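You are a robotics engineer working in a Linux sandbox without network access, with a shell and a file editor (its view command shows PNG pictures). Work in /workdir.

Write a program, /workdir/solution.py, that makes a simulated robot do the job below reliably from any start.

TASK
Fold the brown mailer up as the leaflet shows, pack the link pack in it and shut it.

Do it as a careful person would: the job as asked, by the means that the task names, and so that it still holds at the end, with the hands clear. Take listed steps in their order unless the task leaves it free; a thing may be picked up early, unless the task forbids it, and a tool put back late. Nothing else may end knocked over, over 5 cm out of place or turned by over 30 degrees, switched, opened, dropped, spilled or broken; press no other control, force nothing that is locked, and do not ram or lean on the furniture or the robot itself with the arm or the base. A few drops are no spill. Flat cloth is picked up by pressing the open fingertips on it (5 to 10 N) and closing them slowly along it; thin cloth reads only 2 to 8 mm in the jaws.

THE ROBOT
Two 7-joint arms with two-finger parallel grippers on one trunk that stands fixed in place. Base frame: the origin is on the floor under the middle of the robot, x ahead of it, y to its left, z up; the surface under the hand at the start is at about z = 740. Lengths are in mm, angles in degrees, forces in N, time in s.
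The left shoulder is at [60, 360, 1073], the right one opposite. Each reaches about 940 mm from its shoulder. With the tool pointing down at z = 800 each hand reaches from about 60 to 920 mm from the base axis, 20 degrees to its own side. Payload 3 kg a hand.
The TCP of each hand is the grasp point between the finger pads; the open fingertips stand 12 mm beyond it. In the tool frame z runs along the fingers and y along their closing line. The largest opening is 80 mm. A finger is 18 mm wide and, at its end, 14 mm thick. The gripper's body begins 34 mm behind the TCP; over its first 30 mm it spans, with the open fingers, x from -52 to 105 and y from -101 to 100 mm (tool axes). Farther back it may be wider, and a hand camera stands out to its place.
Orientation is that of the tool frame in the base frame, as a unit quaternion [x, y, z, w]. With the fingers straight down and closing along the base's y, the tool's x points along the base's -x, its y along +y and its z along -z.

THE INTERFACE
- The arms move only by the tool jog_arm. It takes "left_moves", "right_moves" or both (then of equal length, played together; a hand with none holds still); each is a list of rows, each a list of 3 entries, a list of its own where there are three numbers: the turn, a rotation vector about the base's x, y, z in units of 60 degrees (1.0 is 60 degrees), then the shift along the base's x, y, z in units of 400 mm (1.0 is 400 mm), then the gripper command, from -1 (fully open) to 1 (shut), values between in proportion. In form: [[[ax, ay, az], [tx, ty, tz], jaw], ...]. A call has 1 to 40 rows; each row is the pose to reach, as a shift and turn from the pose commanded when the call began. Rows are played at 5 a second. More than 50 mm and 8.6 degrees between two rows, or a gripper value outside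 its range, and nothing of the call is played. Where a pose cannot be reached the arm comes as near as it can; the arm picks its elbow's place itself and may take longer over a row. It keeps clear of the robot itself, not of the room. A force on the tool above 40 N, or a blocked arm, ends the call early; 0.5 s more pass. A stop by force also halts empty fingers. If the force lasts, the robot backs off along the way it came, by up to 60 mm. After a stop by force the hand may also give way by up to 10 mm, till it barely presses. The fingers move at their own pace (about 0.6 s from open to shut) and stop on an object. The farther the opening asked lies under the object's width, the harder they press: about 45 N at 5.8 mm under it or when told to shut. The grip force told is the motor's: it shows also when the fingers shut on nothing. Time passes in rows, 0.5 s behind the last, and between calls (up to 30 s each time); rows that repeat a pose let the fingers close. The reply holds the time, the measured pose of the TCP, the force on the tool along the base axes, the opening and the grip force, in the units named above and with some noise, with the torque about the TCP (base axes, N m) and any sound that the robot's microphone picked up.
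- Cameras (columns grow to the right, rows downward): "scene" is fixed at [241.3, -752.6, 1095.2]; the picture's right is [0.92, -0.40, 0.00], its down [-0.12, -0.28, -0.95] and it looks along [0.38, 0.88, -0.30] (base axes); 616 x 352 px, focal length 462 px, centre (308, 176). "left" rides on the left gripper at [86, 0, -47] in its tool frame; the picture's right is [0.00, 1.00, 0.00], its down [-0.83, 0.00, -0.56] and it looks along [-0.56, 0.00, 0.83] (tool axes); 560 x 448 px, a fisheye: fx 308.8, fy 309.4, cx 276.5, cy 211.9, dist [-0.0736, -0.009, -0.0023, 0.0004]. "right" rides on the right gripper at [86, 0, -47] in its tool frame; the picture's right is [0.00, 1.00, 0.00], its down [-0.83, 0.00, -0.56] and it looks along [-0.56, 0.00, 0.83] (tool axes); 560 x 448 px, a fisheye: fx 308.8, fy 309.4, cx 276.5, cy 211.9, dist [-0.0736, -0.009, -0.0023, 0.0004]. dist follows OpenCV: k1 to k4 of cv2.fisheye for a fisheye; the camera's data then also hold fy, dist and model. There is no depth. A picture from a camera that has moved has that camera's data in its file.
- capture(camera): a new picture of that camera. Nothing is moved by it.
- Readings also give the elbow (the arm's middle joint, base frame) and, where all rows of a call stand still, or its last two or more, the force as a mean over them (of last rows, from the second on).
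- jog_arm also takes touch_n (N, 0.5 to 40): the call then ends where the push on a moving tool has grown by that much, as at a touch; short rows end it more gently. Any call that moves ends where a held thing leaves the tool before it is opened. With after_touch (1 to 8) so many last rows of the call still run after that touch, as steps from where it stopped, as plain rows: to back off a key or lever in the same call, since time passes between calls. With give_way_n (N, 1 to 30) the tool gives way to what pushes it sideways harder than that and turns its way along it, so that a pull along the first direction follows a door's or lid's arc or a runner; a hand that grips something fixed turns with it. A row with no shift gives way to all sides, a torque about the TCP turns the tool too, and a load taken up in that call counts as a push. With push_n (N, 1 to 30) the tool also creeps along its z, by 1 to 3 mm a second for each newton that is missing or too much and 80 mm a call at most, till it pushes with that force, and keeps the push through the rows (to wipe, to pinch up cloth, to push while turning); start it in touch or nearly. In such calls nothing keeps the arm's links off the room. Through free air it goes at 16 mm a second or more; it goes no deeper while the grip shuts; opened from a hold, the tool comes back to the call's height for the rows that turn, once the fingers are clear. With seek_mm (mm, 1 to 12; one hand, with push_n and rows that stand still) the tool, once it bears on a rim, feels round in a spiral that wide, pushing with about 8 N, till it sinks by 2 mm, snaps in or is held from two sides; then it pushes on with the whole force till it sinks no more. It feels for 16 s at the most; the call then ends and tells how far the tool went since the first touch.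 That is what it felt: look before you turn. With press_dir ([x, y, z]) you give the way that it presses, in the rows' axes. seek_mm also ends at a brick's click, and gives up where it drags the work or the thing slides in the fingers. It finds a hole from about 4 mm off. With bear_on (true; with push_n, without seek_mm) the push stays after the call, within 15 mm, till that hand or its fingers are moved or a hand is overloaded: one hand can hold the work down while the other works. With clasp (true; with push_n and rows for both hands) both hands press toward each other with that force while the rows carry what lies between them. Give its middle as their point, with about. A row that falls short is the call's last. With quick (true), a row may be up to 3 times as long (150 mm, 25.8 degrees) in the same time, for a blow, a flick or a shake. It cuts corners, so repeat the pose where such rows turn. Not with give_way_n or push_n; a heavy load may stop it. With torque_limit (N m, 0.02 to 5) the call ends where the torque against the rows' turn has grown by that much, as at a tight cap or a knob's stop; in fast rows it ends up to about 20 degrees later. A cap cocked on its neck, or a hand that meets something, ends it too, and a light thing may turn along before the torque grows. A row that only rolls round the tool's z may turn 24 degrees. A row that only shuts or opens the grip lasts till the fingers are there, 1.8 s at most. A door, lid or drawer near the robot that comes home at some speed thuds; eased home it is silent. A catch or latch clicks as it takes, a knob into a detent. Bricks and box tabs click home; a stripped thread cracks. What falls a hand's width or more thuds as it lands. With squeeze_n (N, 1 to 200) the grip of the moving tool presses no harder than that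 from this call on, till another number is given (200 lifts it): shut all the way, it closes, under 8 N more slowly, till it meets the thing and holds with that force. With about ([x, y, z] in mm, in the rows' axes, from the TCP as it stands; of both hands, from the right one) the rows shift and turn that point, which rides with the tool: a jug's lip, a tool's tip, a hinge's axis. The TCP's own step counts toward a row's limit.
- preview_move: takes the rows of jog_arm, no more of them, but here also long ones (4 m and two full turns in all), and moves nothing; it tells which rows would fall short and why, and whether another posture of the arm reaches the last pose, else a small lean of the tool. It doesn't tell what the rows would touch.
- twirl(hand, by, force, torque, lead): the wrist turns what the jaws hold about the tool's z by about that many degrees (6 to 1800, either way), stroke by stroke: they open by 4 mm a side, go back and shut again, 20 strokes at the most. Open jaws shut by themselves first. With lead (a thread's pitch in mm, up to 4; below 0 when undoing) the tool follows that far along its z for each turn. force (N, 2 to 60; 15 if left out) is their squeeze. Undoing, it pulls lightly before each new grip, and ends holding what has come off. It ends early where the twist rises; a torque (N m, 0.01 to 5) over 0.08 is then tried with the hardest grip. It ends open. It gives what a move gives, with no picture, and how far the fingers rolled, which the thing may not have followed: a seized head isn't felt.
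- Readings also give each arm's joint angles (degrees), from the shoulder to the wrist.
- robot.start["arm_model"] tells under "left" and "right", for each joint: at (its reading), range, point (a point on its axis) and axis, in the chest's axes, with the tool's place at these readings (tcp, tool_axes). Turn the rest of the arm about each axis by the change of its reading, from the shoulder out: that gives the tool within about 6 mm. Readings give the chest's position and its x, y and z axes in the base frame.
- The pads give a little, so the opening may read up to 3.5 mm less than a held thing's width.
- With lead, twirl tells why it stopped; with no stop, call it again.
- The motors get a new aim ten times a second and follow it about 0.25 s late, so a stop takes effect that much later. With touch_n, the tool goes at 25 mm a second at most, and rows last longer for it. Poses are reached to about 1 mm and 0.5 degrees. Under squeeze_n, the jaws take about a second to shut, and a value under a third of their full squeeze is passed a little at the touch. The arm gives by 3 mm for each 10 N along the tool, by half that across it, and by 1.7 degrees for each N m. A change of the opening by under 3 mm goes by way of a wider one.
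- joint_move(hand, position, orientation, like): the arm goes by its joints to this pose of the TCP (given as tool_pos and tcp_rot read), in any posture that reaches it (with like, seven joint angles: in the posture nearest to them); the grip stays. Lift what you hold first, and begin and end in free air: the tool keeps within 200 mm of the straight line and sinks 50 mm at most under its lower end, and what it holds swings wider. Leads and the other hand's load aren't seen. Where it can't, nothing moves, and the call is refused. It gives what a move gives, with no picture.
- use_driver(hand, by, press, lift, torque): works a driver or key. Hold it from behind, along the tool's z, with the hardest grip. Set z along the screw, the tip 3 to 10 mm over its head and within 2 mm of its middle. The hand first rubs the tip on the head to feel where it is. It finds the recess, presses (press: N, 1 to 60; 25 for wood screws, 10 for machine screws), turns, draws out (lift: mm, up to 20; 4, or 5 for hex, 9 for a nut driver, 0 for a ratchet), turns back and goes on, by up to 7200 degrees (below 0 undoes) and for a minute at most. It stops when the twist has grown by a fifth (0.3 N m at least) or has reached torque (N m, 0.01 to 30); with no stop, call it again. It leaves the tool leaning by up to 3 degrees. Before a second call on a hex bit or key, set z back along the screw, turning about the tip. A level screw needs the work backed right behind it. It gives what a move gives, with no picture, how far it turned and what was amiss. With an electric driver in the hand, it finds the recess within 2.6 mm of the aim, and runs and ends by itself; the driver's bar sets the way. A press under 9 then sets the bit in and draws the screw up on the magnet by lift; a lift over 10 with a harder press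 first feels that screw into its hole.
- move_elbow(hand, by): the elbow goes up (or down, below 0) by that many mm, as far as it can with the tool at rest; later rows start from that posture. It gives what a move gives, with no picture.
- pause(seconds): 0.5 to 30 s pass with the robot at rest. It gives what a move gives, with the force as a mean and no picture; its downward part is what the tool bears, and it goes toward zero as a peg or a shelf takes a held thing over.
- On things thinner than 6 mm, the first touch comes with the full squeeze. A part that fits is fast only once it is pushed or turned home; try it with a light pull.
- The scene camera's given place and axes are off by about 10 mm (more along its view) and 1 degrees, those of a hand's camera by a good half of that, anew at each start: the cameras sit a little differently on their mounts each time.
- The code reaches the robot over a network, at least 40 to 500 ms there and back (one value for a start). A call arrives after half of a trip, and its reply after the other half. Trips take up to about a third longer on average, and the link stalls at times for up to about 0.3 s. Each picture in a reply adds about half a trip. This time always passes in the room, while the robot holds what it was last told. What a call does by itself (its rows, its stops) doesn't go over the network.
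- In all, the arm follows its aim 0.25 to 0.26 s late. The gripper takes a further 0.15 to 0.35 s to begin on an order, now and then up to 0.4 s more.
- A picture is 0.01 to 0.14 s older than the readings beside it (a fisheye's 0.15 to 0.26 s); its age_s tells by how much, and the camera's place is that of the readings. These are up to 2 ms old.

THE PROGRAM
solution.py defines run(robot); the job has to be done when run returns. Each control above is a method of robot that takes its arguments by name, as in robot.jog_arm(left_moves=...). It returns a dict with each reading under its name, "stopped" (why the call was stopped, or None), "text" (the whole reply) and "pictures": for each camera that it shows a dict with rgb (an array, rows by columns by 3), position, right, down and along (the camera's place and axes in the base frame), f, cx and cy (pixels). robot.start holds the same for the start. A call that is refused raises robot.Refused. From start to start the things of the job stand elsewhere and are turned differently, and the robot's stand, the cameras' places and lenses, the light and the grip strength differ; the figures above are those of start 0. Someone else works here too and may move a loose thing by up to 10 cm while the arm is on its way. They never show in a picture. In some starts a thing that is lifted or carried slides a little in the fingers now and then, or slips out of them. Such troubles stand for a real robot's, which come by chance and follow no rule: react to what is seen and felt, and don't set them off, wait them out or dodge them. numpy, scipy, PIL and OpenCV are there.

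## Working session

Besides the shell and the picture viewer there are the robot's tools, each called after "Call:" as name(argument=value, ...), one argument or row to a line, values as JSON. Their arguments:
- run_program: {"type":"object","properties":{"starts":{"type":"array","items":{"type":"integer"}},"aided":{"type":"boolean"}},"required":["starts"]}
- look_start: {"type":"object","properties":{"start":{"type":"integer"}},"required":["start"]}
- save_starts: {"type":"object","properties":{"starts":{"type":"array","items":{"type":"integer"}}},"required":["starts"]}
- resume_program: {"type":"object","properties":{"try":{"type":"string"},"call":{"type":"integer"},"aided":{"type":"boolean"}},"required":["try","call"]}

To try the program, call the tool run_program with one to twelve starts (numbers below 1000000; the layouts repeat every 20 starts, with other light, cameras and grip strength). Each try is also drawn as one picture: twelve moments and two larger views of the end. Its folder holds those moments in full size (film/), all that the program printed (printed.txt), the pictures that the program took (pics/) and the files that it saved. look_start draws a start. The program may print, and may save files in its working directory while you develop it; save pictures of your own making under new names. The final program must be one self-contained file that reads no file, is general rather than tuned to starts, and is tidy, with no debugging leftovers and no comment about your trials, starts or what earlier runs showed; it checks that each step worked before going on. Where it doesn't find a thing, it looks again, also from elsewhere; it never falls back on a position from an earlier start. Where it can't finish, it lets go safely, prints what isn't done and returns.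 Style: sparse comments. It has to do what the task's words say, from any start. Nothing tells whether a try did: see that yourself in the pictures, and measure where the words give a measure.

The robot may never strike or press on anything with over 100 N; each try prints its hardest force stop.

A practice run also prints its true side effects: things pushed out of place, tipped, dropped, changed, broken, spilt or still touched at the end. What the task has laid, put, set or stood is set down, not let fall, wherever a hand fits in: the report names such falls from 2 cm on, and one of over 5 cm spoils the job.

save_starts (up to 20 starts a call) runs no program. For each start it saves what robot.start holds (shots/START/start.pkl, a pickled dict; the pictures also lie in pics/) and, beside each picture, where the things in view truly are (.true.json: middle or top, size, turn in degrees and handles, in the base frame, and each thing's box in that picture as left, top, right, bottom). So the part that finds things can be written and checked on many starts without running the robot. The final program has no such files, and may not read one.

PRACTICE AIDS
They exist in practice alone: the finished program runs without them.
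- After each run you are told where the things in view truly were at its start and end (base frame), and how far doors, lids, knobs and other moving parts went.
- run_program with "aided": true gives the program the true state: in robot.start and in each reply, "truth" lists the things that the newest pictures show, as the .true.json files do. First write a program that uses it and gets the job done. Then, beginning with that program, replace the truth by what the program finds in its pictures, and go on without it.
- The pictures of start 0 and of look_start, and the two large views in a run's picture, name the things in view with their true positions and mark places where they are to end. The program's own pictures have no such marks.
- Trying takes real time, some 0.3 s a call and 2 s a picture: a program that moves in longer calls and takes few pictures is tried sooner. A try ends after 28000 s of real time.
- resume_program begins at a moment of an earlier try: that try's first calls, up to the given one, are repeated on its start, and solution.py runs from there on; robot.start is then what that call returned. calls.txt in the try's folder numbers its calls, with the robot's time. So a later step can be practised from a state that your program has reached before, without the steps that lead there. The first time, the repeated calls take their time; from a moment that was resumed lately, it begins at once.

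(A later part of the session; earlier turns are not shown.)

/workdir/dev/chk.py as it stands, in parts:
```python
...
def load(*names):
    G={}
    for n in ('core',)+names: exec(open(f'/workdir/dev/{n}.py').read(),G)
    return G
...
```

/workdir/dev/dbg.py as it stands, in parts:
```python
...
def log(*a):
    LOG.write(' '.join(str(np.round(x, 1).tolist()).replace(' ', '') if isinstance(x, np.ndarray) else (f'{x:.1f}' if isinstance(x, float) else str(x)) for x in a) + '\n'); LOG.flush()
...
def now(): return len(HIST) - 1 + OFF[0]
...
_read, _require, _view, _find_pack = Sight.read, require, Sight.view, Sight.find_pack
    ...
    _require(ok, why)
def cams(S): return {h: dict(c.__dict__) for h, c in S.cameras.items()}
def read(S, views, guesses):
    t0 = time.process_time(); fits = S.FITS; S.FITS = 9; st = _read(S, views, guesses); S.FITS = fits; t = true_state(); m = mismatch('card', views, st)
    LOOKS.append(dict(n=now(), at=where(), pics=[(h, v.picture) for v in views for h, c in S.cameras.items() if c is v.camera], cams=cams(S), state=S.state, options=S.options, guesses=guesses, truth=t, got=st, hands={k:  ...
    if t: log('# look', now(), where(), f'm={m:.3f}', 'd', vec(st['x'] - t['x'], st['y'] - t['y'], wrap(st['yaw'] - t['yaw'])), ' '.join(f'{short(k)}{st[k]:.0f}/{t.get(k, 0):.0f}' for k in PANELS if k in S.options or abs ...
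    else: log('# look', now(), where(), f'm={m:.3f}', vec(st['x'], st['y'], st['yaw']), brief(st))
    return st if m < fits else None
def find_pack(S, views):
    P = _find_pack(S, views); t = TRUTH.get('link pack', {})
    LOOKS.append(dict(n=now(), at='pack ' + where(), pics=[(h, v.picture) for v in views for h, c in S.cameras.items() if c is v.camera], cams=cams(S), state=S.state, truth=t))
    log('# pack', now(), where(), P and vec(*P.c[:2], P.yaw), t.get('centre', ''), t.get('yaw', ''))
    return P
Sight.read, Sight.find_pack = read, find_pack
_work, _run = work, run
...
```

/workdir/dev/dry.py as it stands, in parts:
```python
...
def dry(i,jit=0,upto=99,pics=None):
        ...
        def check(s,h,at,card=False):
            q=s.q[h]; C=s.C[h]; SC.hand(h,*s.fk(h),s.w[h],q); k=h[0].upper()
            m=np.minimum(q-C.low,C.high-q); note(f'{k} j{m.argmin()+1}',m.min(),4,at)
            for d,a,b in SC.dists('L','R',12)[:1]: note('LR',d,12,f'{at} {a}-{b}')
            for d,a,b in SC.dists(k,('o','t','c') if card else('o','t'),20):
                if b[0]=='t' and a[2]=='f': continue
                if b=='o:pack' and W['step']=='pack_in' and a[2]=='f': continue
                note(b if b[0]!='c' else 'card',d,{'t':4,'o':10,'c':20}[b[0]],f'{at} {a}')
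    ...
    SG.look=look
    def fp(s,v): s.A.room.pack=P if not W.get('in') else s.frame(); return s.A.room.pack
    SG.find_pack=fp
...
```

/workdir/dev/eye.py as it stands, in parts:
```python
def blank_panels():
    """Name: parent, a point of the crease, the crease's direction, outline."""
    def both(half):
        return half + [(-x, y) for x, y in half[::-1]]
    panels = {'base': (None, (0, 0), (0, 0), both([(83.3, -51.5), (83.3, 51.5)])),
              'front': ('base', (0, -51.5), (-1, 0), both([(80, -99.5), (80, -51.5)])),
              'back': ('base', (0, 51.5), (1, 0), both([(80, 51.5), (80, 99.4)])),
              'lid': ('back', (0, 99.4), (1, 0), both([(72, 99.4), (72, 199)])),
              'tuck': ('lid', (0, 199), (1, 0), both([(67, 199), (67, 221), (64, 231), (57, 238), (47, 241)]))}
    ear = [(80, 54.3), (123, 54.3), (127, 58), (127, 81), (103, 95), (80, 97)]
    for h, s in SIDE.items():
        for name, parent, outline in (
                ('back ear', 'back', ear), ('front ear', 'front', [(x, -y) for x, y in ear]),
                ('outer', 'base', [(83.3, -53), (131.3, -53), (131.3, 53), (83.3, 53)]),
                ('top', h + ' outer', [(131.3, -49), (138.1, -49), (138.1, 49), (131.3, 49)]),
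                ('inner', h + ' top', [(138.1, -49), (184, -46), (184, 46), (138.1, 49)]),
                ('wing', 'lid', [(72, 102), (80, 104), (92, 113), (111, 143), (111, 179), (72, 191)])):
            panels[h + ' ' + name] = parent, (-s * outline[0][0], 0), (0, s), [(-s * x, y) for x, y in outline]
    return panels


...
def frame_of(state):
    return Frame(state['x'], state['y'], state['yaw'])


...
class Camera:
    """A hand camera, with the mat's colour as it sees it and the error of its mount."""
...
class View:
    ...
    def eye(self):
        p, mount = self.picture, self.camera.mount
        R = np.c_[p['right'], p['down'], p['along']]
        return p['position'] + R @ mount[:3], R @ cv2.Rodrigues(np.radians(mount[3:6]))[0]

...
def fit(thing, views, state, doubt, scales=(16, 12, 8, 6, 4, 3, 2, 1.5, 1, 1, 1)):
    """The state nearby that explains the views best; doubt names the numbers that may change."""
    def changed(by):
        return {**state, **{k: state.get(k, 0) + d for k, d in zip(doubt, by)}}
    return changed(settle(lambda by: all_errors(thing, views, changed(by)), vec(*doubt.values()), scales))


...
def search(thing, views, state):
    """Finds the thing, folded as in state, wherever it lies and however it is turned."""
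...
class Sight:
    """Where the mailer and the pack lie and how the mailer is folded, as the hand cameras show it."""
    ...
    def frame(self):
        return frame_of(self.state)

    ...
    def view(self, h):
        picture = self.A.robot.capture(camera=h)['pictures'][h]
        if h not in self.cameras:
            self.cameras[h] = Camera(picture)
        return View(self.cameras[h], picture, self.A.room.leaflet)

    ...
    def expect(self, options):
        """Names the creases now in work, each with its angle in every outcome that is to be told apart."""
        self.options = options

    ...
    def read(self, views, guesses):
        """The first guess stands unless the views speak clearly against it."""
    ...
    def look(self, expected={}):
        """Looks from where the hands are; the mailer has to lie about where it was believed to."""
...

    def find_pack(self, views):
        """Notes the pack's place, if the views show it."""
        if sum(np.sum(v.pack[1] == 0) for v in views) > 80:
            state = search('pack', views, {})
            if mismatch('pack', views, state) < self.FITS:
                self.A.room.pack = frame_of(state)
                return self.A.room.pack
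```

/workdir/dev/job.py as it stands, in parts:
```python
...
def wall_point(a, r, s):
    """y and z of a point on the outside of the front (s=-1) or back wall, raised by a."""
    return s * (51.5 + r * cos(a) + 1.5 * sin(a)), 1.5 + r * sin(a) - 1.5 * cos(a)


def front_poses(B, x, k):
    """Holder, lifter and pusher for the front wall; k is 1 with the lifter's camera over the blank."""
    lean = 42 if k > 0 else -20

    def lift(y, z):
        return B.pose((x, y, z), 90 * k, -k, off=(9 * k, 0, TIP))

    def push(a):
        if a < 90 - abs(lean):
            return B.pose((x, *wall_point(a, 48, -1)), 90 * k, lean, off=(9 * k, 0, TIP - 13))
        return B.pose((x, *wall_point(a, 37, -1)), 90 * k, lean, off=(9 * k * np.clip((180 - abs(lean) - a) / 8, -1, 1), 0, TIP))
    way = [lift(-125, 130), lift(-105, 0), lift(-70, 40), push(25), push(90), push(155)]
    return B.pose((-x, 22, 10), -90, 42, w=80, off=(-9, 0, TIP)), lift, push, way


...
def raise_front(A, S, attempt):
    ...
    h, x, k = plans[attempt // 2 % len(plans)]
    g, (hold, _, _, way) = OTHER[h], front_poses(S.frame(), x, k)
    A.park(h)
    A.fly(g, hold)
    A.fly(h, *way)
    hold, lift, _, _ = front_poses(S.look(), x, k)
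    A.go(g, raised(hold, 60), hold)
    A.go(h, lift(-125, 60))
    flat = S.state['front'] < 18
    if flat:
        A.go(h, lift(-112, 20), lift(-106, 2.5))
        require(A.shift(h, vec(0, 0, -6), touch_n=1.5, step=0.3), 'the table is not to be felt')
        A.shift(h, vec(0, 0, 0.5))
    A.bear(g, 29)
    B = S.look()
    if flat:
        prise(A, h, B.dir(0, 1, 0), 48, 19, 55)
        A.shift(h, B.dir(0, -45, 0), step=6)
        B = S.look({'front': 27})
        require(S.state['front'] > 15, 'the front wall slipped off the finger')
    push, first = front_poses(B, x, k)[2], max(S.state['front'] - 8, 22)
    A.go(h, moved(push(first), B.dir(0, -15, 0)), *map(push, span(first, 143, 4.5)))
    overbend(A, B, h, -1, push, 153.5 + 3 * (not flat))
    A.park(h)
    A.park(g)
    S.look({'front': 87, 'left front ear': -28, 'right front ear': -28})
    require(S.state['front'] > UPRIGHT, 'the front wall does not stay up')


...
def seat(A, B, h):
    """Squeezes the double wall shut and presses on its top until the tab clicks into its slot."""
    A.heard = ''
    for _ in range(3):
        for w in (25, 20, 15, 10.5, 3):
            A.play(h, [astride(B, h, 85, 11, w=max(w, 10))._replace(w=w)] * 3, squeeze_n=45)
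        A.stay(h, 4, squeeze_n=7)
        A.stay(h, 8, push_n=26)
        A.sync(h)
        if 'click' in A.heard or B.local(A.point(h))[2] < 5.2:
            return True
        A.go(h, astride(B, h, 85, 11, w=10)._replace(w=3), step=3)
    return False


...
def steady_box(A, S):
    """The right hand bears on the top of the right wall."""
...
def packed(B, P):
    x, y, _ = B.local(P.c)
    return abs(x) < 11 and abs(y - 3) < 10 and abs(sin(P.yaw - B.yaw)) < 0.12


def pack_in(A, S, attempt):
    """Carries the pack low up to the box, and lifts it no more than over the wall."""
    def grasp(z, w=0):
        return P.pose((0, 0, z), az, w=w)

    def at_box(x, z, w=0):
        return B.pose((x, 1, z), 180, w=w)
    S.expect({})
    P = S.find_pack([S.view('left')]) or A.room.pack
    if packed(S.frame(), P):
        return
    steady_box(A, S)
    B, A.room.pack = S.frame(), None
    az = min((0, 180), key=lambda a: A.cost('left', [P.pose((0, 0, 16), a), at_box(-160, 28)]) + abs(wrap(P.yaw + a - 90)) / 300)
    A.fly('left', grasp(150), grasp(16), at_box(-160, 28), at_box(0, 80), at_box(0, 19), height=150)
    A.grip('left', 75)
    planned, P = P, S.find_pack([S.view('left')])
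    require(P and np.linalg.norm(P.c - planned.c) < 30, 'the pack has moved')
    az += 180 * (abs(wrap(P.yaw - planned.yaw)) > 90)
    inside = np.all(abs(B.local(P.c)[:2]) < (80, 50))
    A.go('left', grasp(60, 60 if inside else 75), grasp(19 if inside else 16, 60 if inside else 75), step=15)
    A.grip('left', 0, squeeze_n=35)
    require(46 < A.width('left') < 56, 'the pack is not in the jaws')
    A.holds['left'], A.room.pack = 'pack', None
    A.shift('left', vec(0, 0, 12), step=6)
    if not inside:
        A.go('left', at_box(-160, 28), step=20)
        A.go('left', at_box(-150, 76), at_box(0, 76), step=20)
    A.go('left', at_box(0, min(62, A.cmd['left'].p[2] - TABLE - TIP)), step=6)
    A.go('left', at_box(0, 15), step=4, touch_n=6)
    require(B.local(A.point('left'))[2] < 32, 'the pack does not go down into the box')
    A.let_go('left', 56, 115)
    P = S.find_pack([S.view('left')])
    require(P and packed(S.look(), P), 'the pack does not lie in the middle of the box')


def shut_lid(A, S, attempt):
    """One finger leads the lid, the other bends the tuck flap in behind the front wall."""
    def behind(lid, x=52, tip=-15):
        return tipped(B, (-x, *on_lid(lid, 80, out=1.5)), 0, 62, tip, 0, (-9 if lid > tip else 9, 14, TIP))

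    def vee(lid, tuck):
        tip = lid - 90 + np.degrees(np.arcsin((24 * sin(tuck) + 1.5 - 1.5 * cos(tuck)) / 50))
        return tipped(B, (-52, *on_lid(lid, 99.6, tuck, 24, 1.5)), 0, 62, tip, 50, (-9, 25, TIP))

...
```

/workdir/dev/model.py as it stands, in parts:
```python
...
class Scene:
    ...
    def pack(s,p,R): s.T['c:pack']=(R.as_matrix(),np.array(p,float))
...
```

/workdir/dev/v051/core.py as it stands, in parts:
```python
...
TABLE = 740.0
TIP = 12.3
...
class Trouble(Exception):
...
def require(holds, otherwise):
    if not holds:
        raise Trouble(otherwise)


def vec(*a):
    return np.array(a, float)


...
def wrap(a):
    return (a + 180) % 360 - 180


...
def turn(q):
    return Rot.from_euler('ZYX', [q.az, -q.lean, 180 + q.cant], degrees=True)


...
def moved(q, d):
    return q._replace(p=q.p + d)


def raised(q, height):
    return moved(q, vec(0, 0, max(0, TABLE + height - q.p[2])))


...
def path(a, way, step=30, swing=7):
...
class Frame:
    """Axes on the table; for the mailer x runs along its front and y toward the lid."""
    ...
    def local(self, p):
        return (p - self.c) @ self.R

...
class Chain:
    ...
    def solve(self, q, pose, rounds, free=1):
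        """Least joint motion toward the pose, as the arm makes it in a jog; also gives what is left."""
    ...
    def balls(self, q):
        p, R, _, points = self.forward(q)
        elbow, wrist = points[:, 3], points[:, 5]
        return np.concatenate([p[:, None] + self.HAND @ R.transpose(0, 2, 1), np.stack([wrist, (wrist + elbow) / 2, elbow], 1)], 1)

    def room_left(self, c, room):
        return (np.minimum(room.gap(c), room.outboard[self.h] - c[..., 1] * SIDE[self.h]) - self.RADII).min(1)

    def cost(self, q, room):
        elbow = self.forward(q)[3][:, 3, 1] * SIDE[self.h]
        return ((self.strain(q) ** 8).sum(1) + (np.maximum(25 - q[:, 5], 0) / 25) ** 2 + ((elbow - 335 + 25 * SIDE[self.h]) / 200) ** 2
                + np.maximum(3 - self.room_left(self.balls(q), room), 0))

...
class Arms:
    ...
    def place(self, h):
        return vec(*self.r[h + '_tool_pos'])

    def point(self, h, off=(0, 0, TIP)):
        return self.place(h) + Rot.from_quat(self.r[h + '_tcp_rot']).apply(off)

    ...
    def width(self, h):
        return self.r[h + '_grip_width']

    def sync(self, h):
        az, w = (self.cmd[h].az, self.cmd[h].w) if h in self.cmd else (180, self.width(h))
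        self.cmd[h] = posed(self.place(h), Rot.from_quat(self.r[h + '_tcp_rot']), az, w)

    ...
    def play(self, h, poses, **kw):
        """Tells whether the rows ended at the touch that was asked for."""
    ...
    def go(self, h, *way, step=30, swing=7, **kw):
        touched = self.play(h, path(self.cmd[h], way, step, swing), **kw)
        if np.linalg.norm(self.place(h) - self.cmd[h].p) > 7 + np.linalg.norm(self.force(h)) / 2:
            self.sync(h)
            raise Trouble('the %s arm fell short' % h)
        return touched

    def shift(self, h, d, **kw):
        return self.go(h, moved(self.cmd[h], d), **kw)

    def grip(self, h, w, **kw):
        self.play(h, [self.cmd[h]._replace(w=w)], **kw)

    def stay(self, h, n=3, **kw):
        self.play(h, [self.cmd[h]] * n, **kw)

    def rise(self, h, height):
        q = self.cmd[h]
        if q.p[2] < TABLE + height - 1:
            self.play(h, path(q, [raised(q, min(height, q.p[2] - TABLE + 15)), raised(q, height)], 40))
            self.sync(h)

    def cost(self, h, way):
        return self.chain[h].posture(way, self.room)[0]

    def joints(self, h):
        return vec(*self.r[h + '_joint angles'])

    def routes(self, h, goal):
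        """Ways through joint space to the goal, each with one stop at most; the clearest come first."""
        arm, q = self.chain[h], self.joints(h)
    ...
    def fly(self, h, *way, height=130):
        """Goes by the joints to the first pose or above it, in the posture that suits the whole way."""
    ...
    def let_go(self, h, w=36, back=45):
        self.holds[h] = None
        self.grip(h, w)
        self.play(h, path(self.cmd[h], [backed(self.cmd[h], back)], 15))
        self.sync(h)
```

```bash
cd /workdir && python3 - <<'E'
e=open('dev/eye.py').read()
e=e.replace("both([(80, -99.5), (80, -51.5)])","both([(80, -89.5), (80, -51.5)])")
e=e.replace("""            panels[h + ' ' + name] = parent, (-s * outline[0][0], 0), (0, s), [(-s * x, y) for x, y in outline]
""","""            panels[h + ' ' + name] = parent, (-s * outline[0][0], 0), (0, s), [(-s * x, y) for x, y in outline]
        panels[h + ' of notch'] = 'front', (0, 0), (0, 0), [(-s * x, y) for x, y in ((80, -80), (80, -99.5), (11, -99.5), (1, -80))]
""")
old=e[e.index("    def find_pack("):]
new='''    def find_pack(self, views, z=0):
        """Notes the pack's place, if the views show it."""
        if sum(np.sum(v.pack[1] == 0) for v in views) > 80:
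            state = search('pack', views, {'z': z})
            if mismatch('pack', views, state) < self.FITS:
                self.A.room.pack = frame_of(state)
                return self.A.room.pack

    def held_pack(self, h, z):
        """How far the pack, carried at the height z, lies from the middle of the jaws, and how far it has sunk."""
        views, q = [self.view(h)], self.A.cmd[h]
        state = fit('pack', views, dict(x=q.p[0], y=q.p[1], yaw=q.az, z=z), dict(x=15, y=15, yaw=3, z=6))
        require(mismatch('pack', views, state) < self.FITS, 'the pack hangs askew')
        return (frame_of(state).c - q.p) * (1, 1, 0), z - state['z']
'''
e=e.replace(old,new)
open('dev/eye.py','w').write(e)

c=open('dev/core.py').read()
old=c[c.index("    def rise(self"):c.index("    def cost(self, h")]
new='''    def rise(self, h, height):
        """Goes straight up, but not so far that the elbow would swing out against the wall."""
        pose, arm, q, rows = self.cmd[h], self.chain[h], self.joints(h)[None], []
        if pose.p[2] > TABLE + height - 1:
            return
        for row in path(pose, [raised(pose, min(height, pose.p[2] - TABLE + 15)), raised(pose, height)], 25):
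            before, q = arm.room_left(arm.balls(q), self.room), arm.solve(q, row, 4)[0]
            if arm.room_left(arm.balls(q), self.room) < min(before, 0):
                break
            rows.append(row)
        self.play(h, rows)
        self.sync(h)

'''
c=c.replace(old,new)
old="""    def joints(self, h):
        return vec(*self.r[h + '_joint angles'])

"""
c=c.replace(old,'').replace("    def sync(self, h):",old+"    def sync(self, h):")
open('dev/core.py','w').write(c)

j=open('dev/job.py').read()
old=j[j.index("    lean = 42 if k > 0 else -20\n"):j.index("    way = [lift(-125, 130)")]
new='''    def lift(y, z):
        return B.pose((x, y, z), 90 * k, -k, off=(9 * k, 0, TIP))

    def push(a):
        lean = np.interp(a, (22, 48), (20, 42)) if k > 0 else 20
        if a < 90 - lean:
            return raised(B.pose((x, *wall_point(a, 48, -1)), 90 * k, k * lean, off=(9 * k, 0, TIP - 13)), 17.5)
        return B.pose((x, *wall_point(a, 37, -1)), 90 * k, k * lean, off=(9 * k * np.clip((180 - lean - a) / 8, -1, 1), 0, TIP))
'''
j=j.replace(old,new)
j=j.replace("    flat = S.state['front'] < 18\n","    began = S.state['front']\n    flat = began < 14\n")
j=j.replace("require(S.state['front'] > 15, 'the front wall slipped","require(S.state['front'] > 14, 'the front wall slipped")
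j=j.replace("max(S.state['front'] - 8, 22)","max(S.state['front'] - 8, 14)").replace("153.5 + 3 * (not flat)","153.5 + 3 * (began > 65)")
j=j.replace("""        A.sync(h)
        if 'click' in A.heard or B.local(A.point(h))[2] < 5.2:
            return True
""","""        if 'click' in A.heard and B.local(A.point(h))[2] > 5.2:
            A.grip(h, 14)
            A.stay(h, 8, push_n=26)
        A.sync(h)
        if 'click' in A.heard or B.local(A.point(h))[2] < 5.2:
            return True
""")
old=j[j.index("def pack_in("):j.index("def shut_lid(")]
new='''def pack_in(A, S, attempt):
    """Carries the pack low up to the box, and lifts it no more than over the wall."""
    def grasp(z, w=0):
        return P.pose((0, 0, z), az, w=w)

    def at_box(x, z):
        return moved(B.pose((x, 1, z + sunk), 180), -aside)
    S.expect({})
    P = S.find_pack([S.view('left')]) or A.room.pack or S.frame()
    steady_box(A, S)
    B, A.room.pack, aside, sunk = S.frame(), None, np.zeros(3), 0
    az = min((0, 180), key=lambda a: A.cost('left', [P.pose((0, 0, 16), a), at_box(-160, 28)]) + abs(wrap(P.yaw + a - 90)) / 300)
    A.fly('left', grasp(150), grasp(16), at_box(-160, 28), at_box(0, 80), at_box(0, 19), height=150)
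    inside = np.all(abs(B.local(P.c)[:2]) < (50, 35))
    planned, P = P, S.find_pack([S.view('left')], 3 * inside)
    require(P and np.linalg.norm(P.c - planned.c) < 30, 'the pack has moved')
    if packed(B, P):
        return
    az, w, A.room.pack = az + 180 * (abs(wrap(P.yaw - planned.yaw)) > 90), 58 if inside else 75, None
    A.go('left', grasp(60 if inside else 42, w), step=15)
    require(not A.go('left', grasp(16 + 3 * inside, w), step=4, touch_n=8), 'something is in the way of the fingers')
    A.grip('left', 0, squeeze_n=35)
    require(46 < A.width('left') < 56, 'the pack is not in the jaws')
    A.holds['left'] = 'pack'
    A.shift('left', vec(0, 0, 12), step=6)
    if B.local(P.c)[0] < -140:
        A.go('left', at_box(-165, 28), step=20)
        aside, sunk = S.held_pack('left', 12)
        require(np.linalg.norm(aside) < 15 and sunk < 7, 'the pack has slid in the jaws')
    A.go('left', raised(A.cmd['left'], 74 + TIP + sunk), at_box(0, 74), step=20)
    A.go('left', at_box(0, 12), step=4, touch_n=6)
    if B.local(A.point('left'))[2] > 34:
        A.go('left', at_box(0, 84), at_box(-165, 84), step=20)
        raise Trouble('the pack does not go down into the box')
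    A.let_go('left', 56, 115)
    P = S.find_pack([S.view('left')], 3)
    require(P and packed(S.look(), P), 'the pack does not lie in the middle of the box')


'''
j=j.replace(old,new)
open('dev/job.py','w').write(j)
d=open('dev/dbg.py').read()
d=d.replace("def find_pack(S, views):\n    P = _find_pack(S, views);","def find_pack(S, views, z=0):\n    P = _find_pack(S, views, z);")
d=d.replace("Sight.read, Sight.find_pack = read, find_pack","""_held = Sight.held_pack
def held(S, h, z):
    global mismatch
    old = mismatch; seen = []
    def mismatch(*a): seen.append(old(*a)); LOOKS.append(dict(n=now(), at='pack held', pics=[(h, a[1][0].picture)], cams=cams(S), state=S.state, truth=TRUTH.get('link pack', {}))); return seen[-1]
    try: r = _held(S, h, z)
    finally: mismatch = old; log('# held', now(), f'm={seen[-1]:.3f}', TRUTH.get('link pack', {}).get('centre'), S.A.place(h))
    log('# held', now(), *r); return r
Sight.read, Sight.find_pack, Sight.held_pack = read, find_pack, held""")
d=d.replace("def cams(S)","def slim(p): return {**p, 'rgb': cv2.imencode('.png', p['rgb'])[1]}\ndef cams(S)").replace("(h, v.picture)","(h, slim(v.picture))").replace("(h, a[1][0].picture)","(h, slim(a[1][0].picture))")
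open('dev/dbg.py','w').write(d)
s=open('lk').read()
s=s.replace("        c=Camera.__new__","        if p['rgb'].ndim<3: p={**p,'rgb':cv2.imdecode(p['rgb'],1)}\n        c=Camera.__new__")
open('lk','w').write(s)
d=open('dev/dry.py').read()
d=d.replace("def fp(s,v):","SG.held_pack=lambda *a:(np.zeros(3),0)\n    def fp(s,v,z=0):")
open('dev/dry.py','w').write(d)
E
python3 - <<'E'
import sys; sys.path.insert(0,'/workdir/dev')
from chk import load
G=load('eye','job'); globals().update(G); np.set_printoptions(precision=1,suppress=True,linewidth=200)
B=Frame(0,0,0)
for k in(1,-1):
    push=front_poses(B,0,k)[2]
    for a in (14,20,25,30,35,40,45,47,49,55,69,71,90,140):
        q=push(a); c=np.array([q.p+turn(q).apply((e,0,TIP))-(0,0,740) for e in(9*k,-9*k)])[:,1:]; print(k,a,round(q.lean),c.ravel(),end=' | ')
    print()
E
M=.04 D=2.5 ./ev 052_start4 052_start10 | sed 's/052_start/s/' | cut -c1-110; df -h /workdir | tail -1
```

```text
1 14 20 [ -94.     9.  -110.9    2.9] | 1 20 20 [ -92.7    9.  -109.6    2.9] | 1 25 23 [ -90.7    9.6 -107.3    2.7] | 1 30 27 [ -88.    12.6 -104.     4.5] | 1 35 31 [ -85.    16.7 -100.4    7.4] | 1 40 35 [-81.7  20.6 -96.4  10.2] | 1 45 39 [-78.2  24.3 -92.1  12.9] | 1 47 41 [-76.8  25.8 -90.3  13.9] | 1 49 42 [-76.9  28.4 -90.3  16.4] | 1 55 42 [-74.   30.9 -87.3  18.9] | 1 69 42 [-66.2  35.5 -79.5  23.5] | 1 71 42 [-65.   36.  -78.3  24. ] | 1 90 42 [-53.   38.5 -66.4  26.5] | 1 140 42 [-15.8  34.  -29.1  21.9] | 
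-1 14 -20 [ -94.     9.  -110.9    2.9] | -1 20 -20 [ -92.7    9.  -109.6    2.9] | -1 25 -20 [ -91.2    9.  -108.1    2.9] | -1 30 -20 [ -89.4   12.  -106.3    5.8] | -1 35 -20 [ -87.2   15.6 -104.1    9.4] | -1 40 -20 [ -84.8   19.  -101.7   12.8] | -1 45 -20 [-82.1  22.2 -99.   16. ] | -1 47 -20 [-80.9  23.4 -97.8  17.2] | -1 49 -20 [-79.7  24.5 -96.6  18.4] | -1 55 -20 [-75.8  27.7 -92.7  21.6] | -1 69 -20 [-65.7  33.6 -82.6  27.4] | -1 71 -20 [-65.   36.  -81.9  29.8] | -1 90 -20 [-53.   38.5 -69.9  32.3] | -1 140 -20 [-24.1  26.4 -41.   20.3] | 
0.034 141 s10 raise_back:243 d[-1.7  2.4  0.2] 
0.042 234 s10 roll_side:333 d[ 0.8 -2.3 -0.3] 
0.043 393 s10 shut_lid:511 d[-0.   1.2 -0.4] 
59 mean m 0.015 mean d 0.99 t 1.44
/dev/vda        252G  2.2G   79G   3% /
```

```bash
cd /workdir
cat > sm <<'E'
#!/bin/bash
# sm RUN : troubles, stops, poor looks and end state per start
for d in $(ls -d /workdir/runs/$1_* | sort -V); do echo "## $(basename $d)"; grep -E '^(! |== end)|m=0.(0[6-9]|[1-9])' $d/log.txt | grep -v 'STOP.*seat.*left the tool' | grep -vE 'TROUBLE.*(stopped in row|was blocked)' | sed -E 's/ (lbe|lfe|lo|lt|li|rbe|rfe|ro|rt|ri|lw|rw)(8[4-9]|9[0-5]|-2[0-9])//g; s/stopped in //; s/; the commanded.*//; s/\(the readings.*//; s/the force on the tool passed its limit at //' | cut -c1-150; done
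E
chmod +x sm; UPTO=2 python3 dev/dry.py 4 13 | cut -c1-150; ./mkd
```

```text
== 4 (('right', 25, 1), 1) None calls 32 
== 13 (('left', -25, 1), 2) None calls 32 
```

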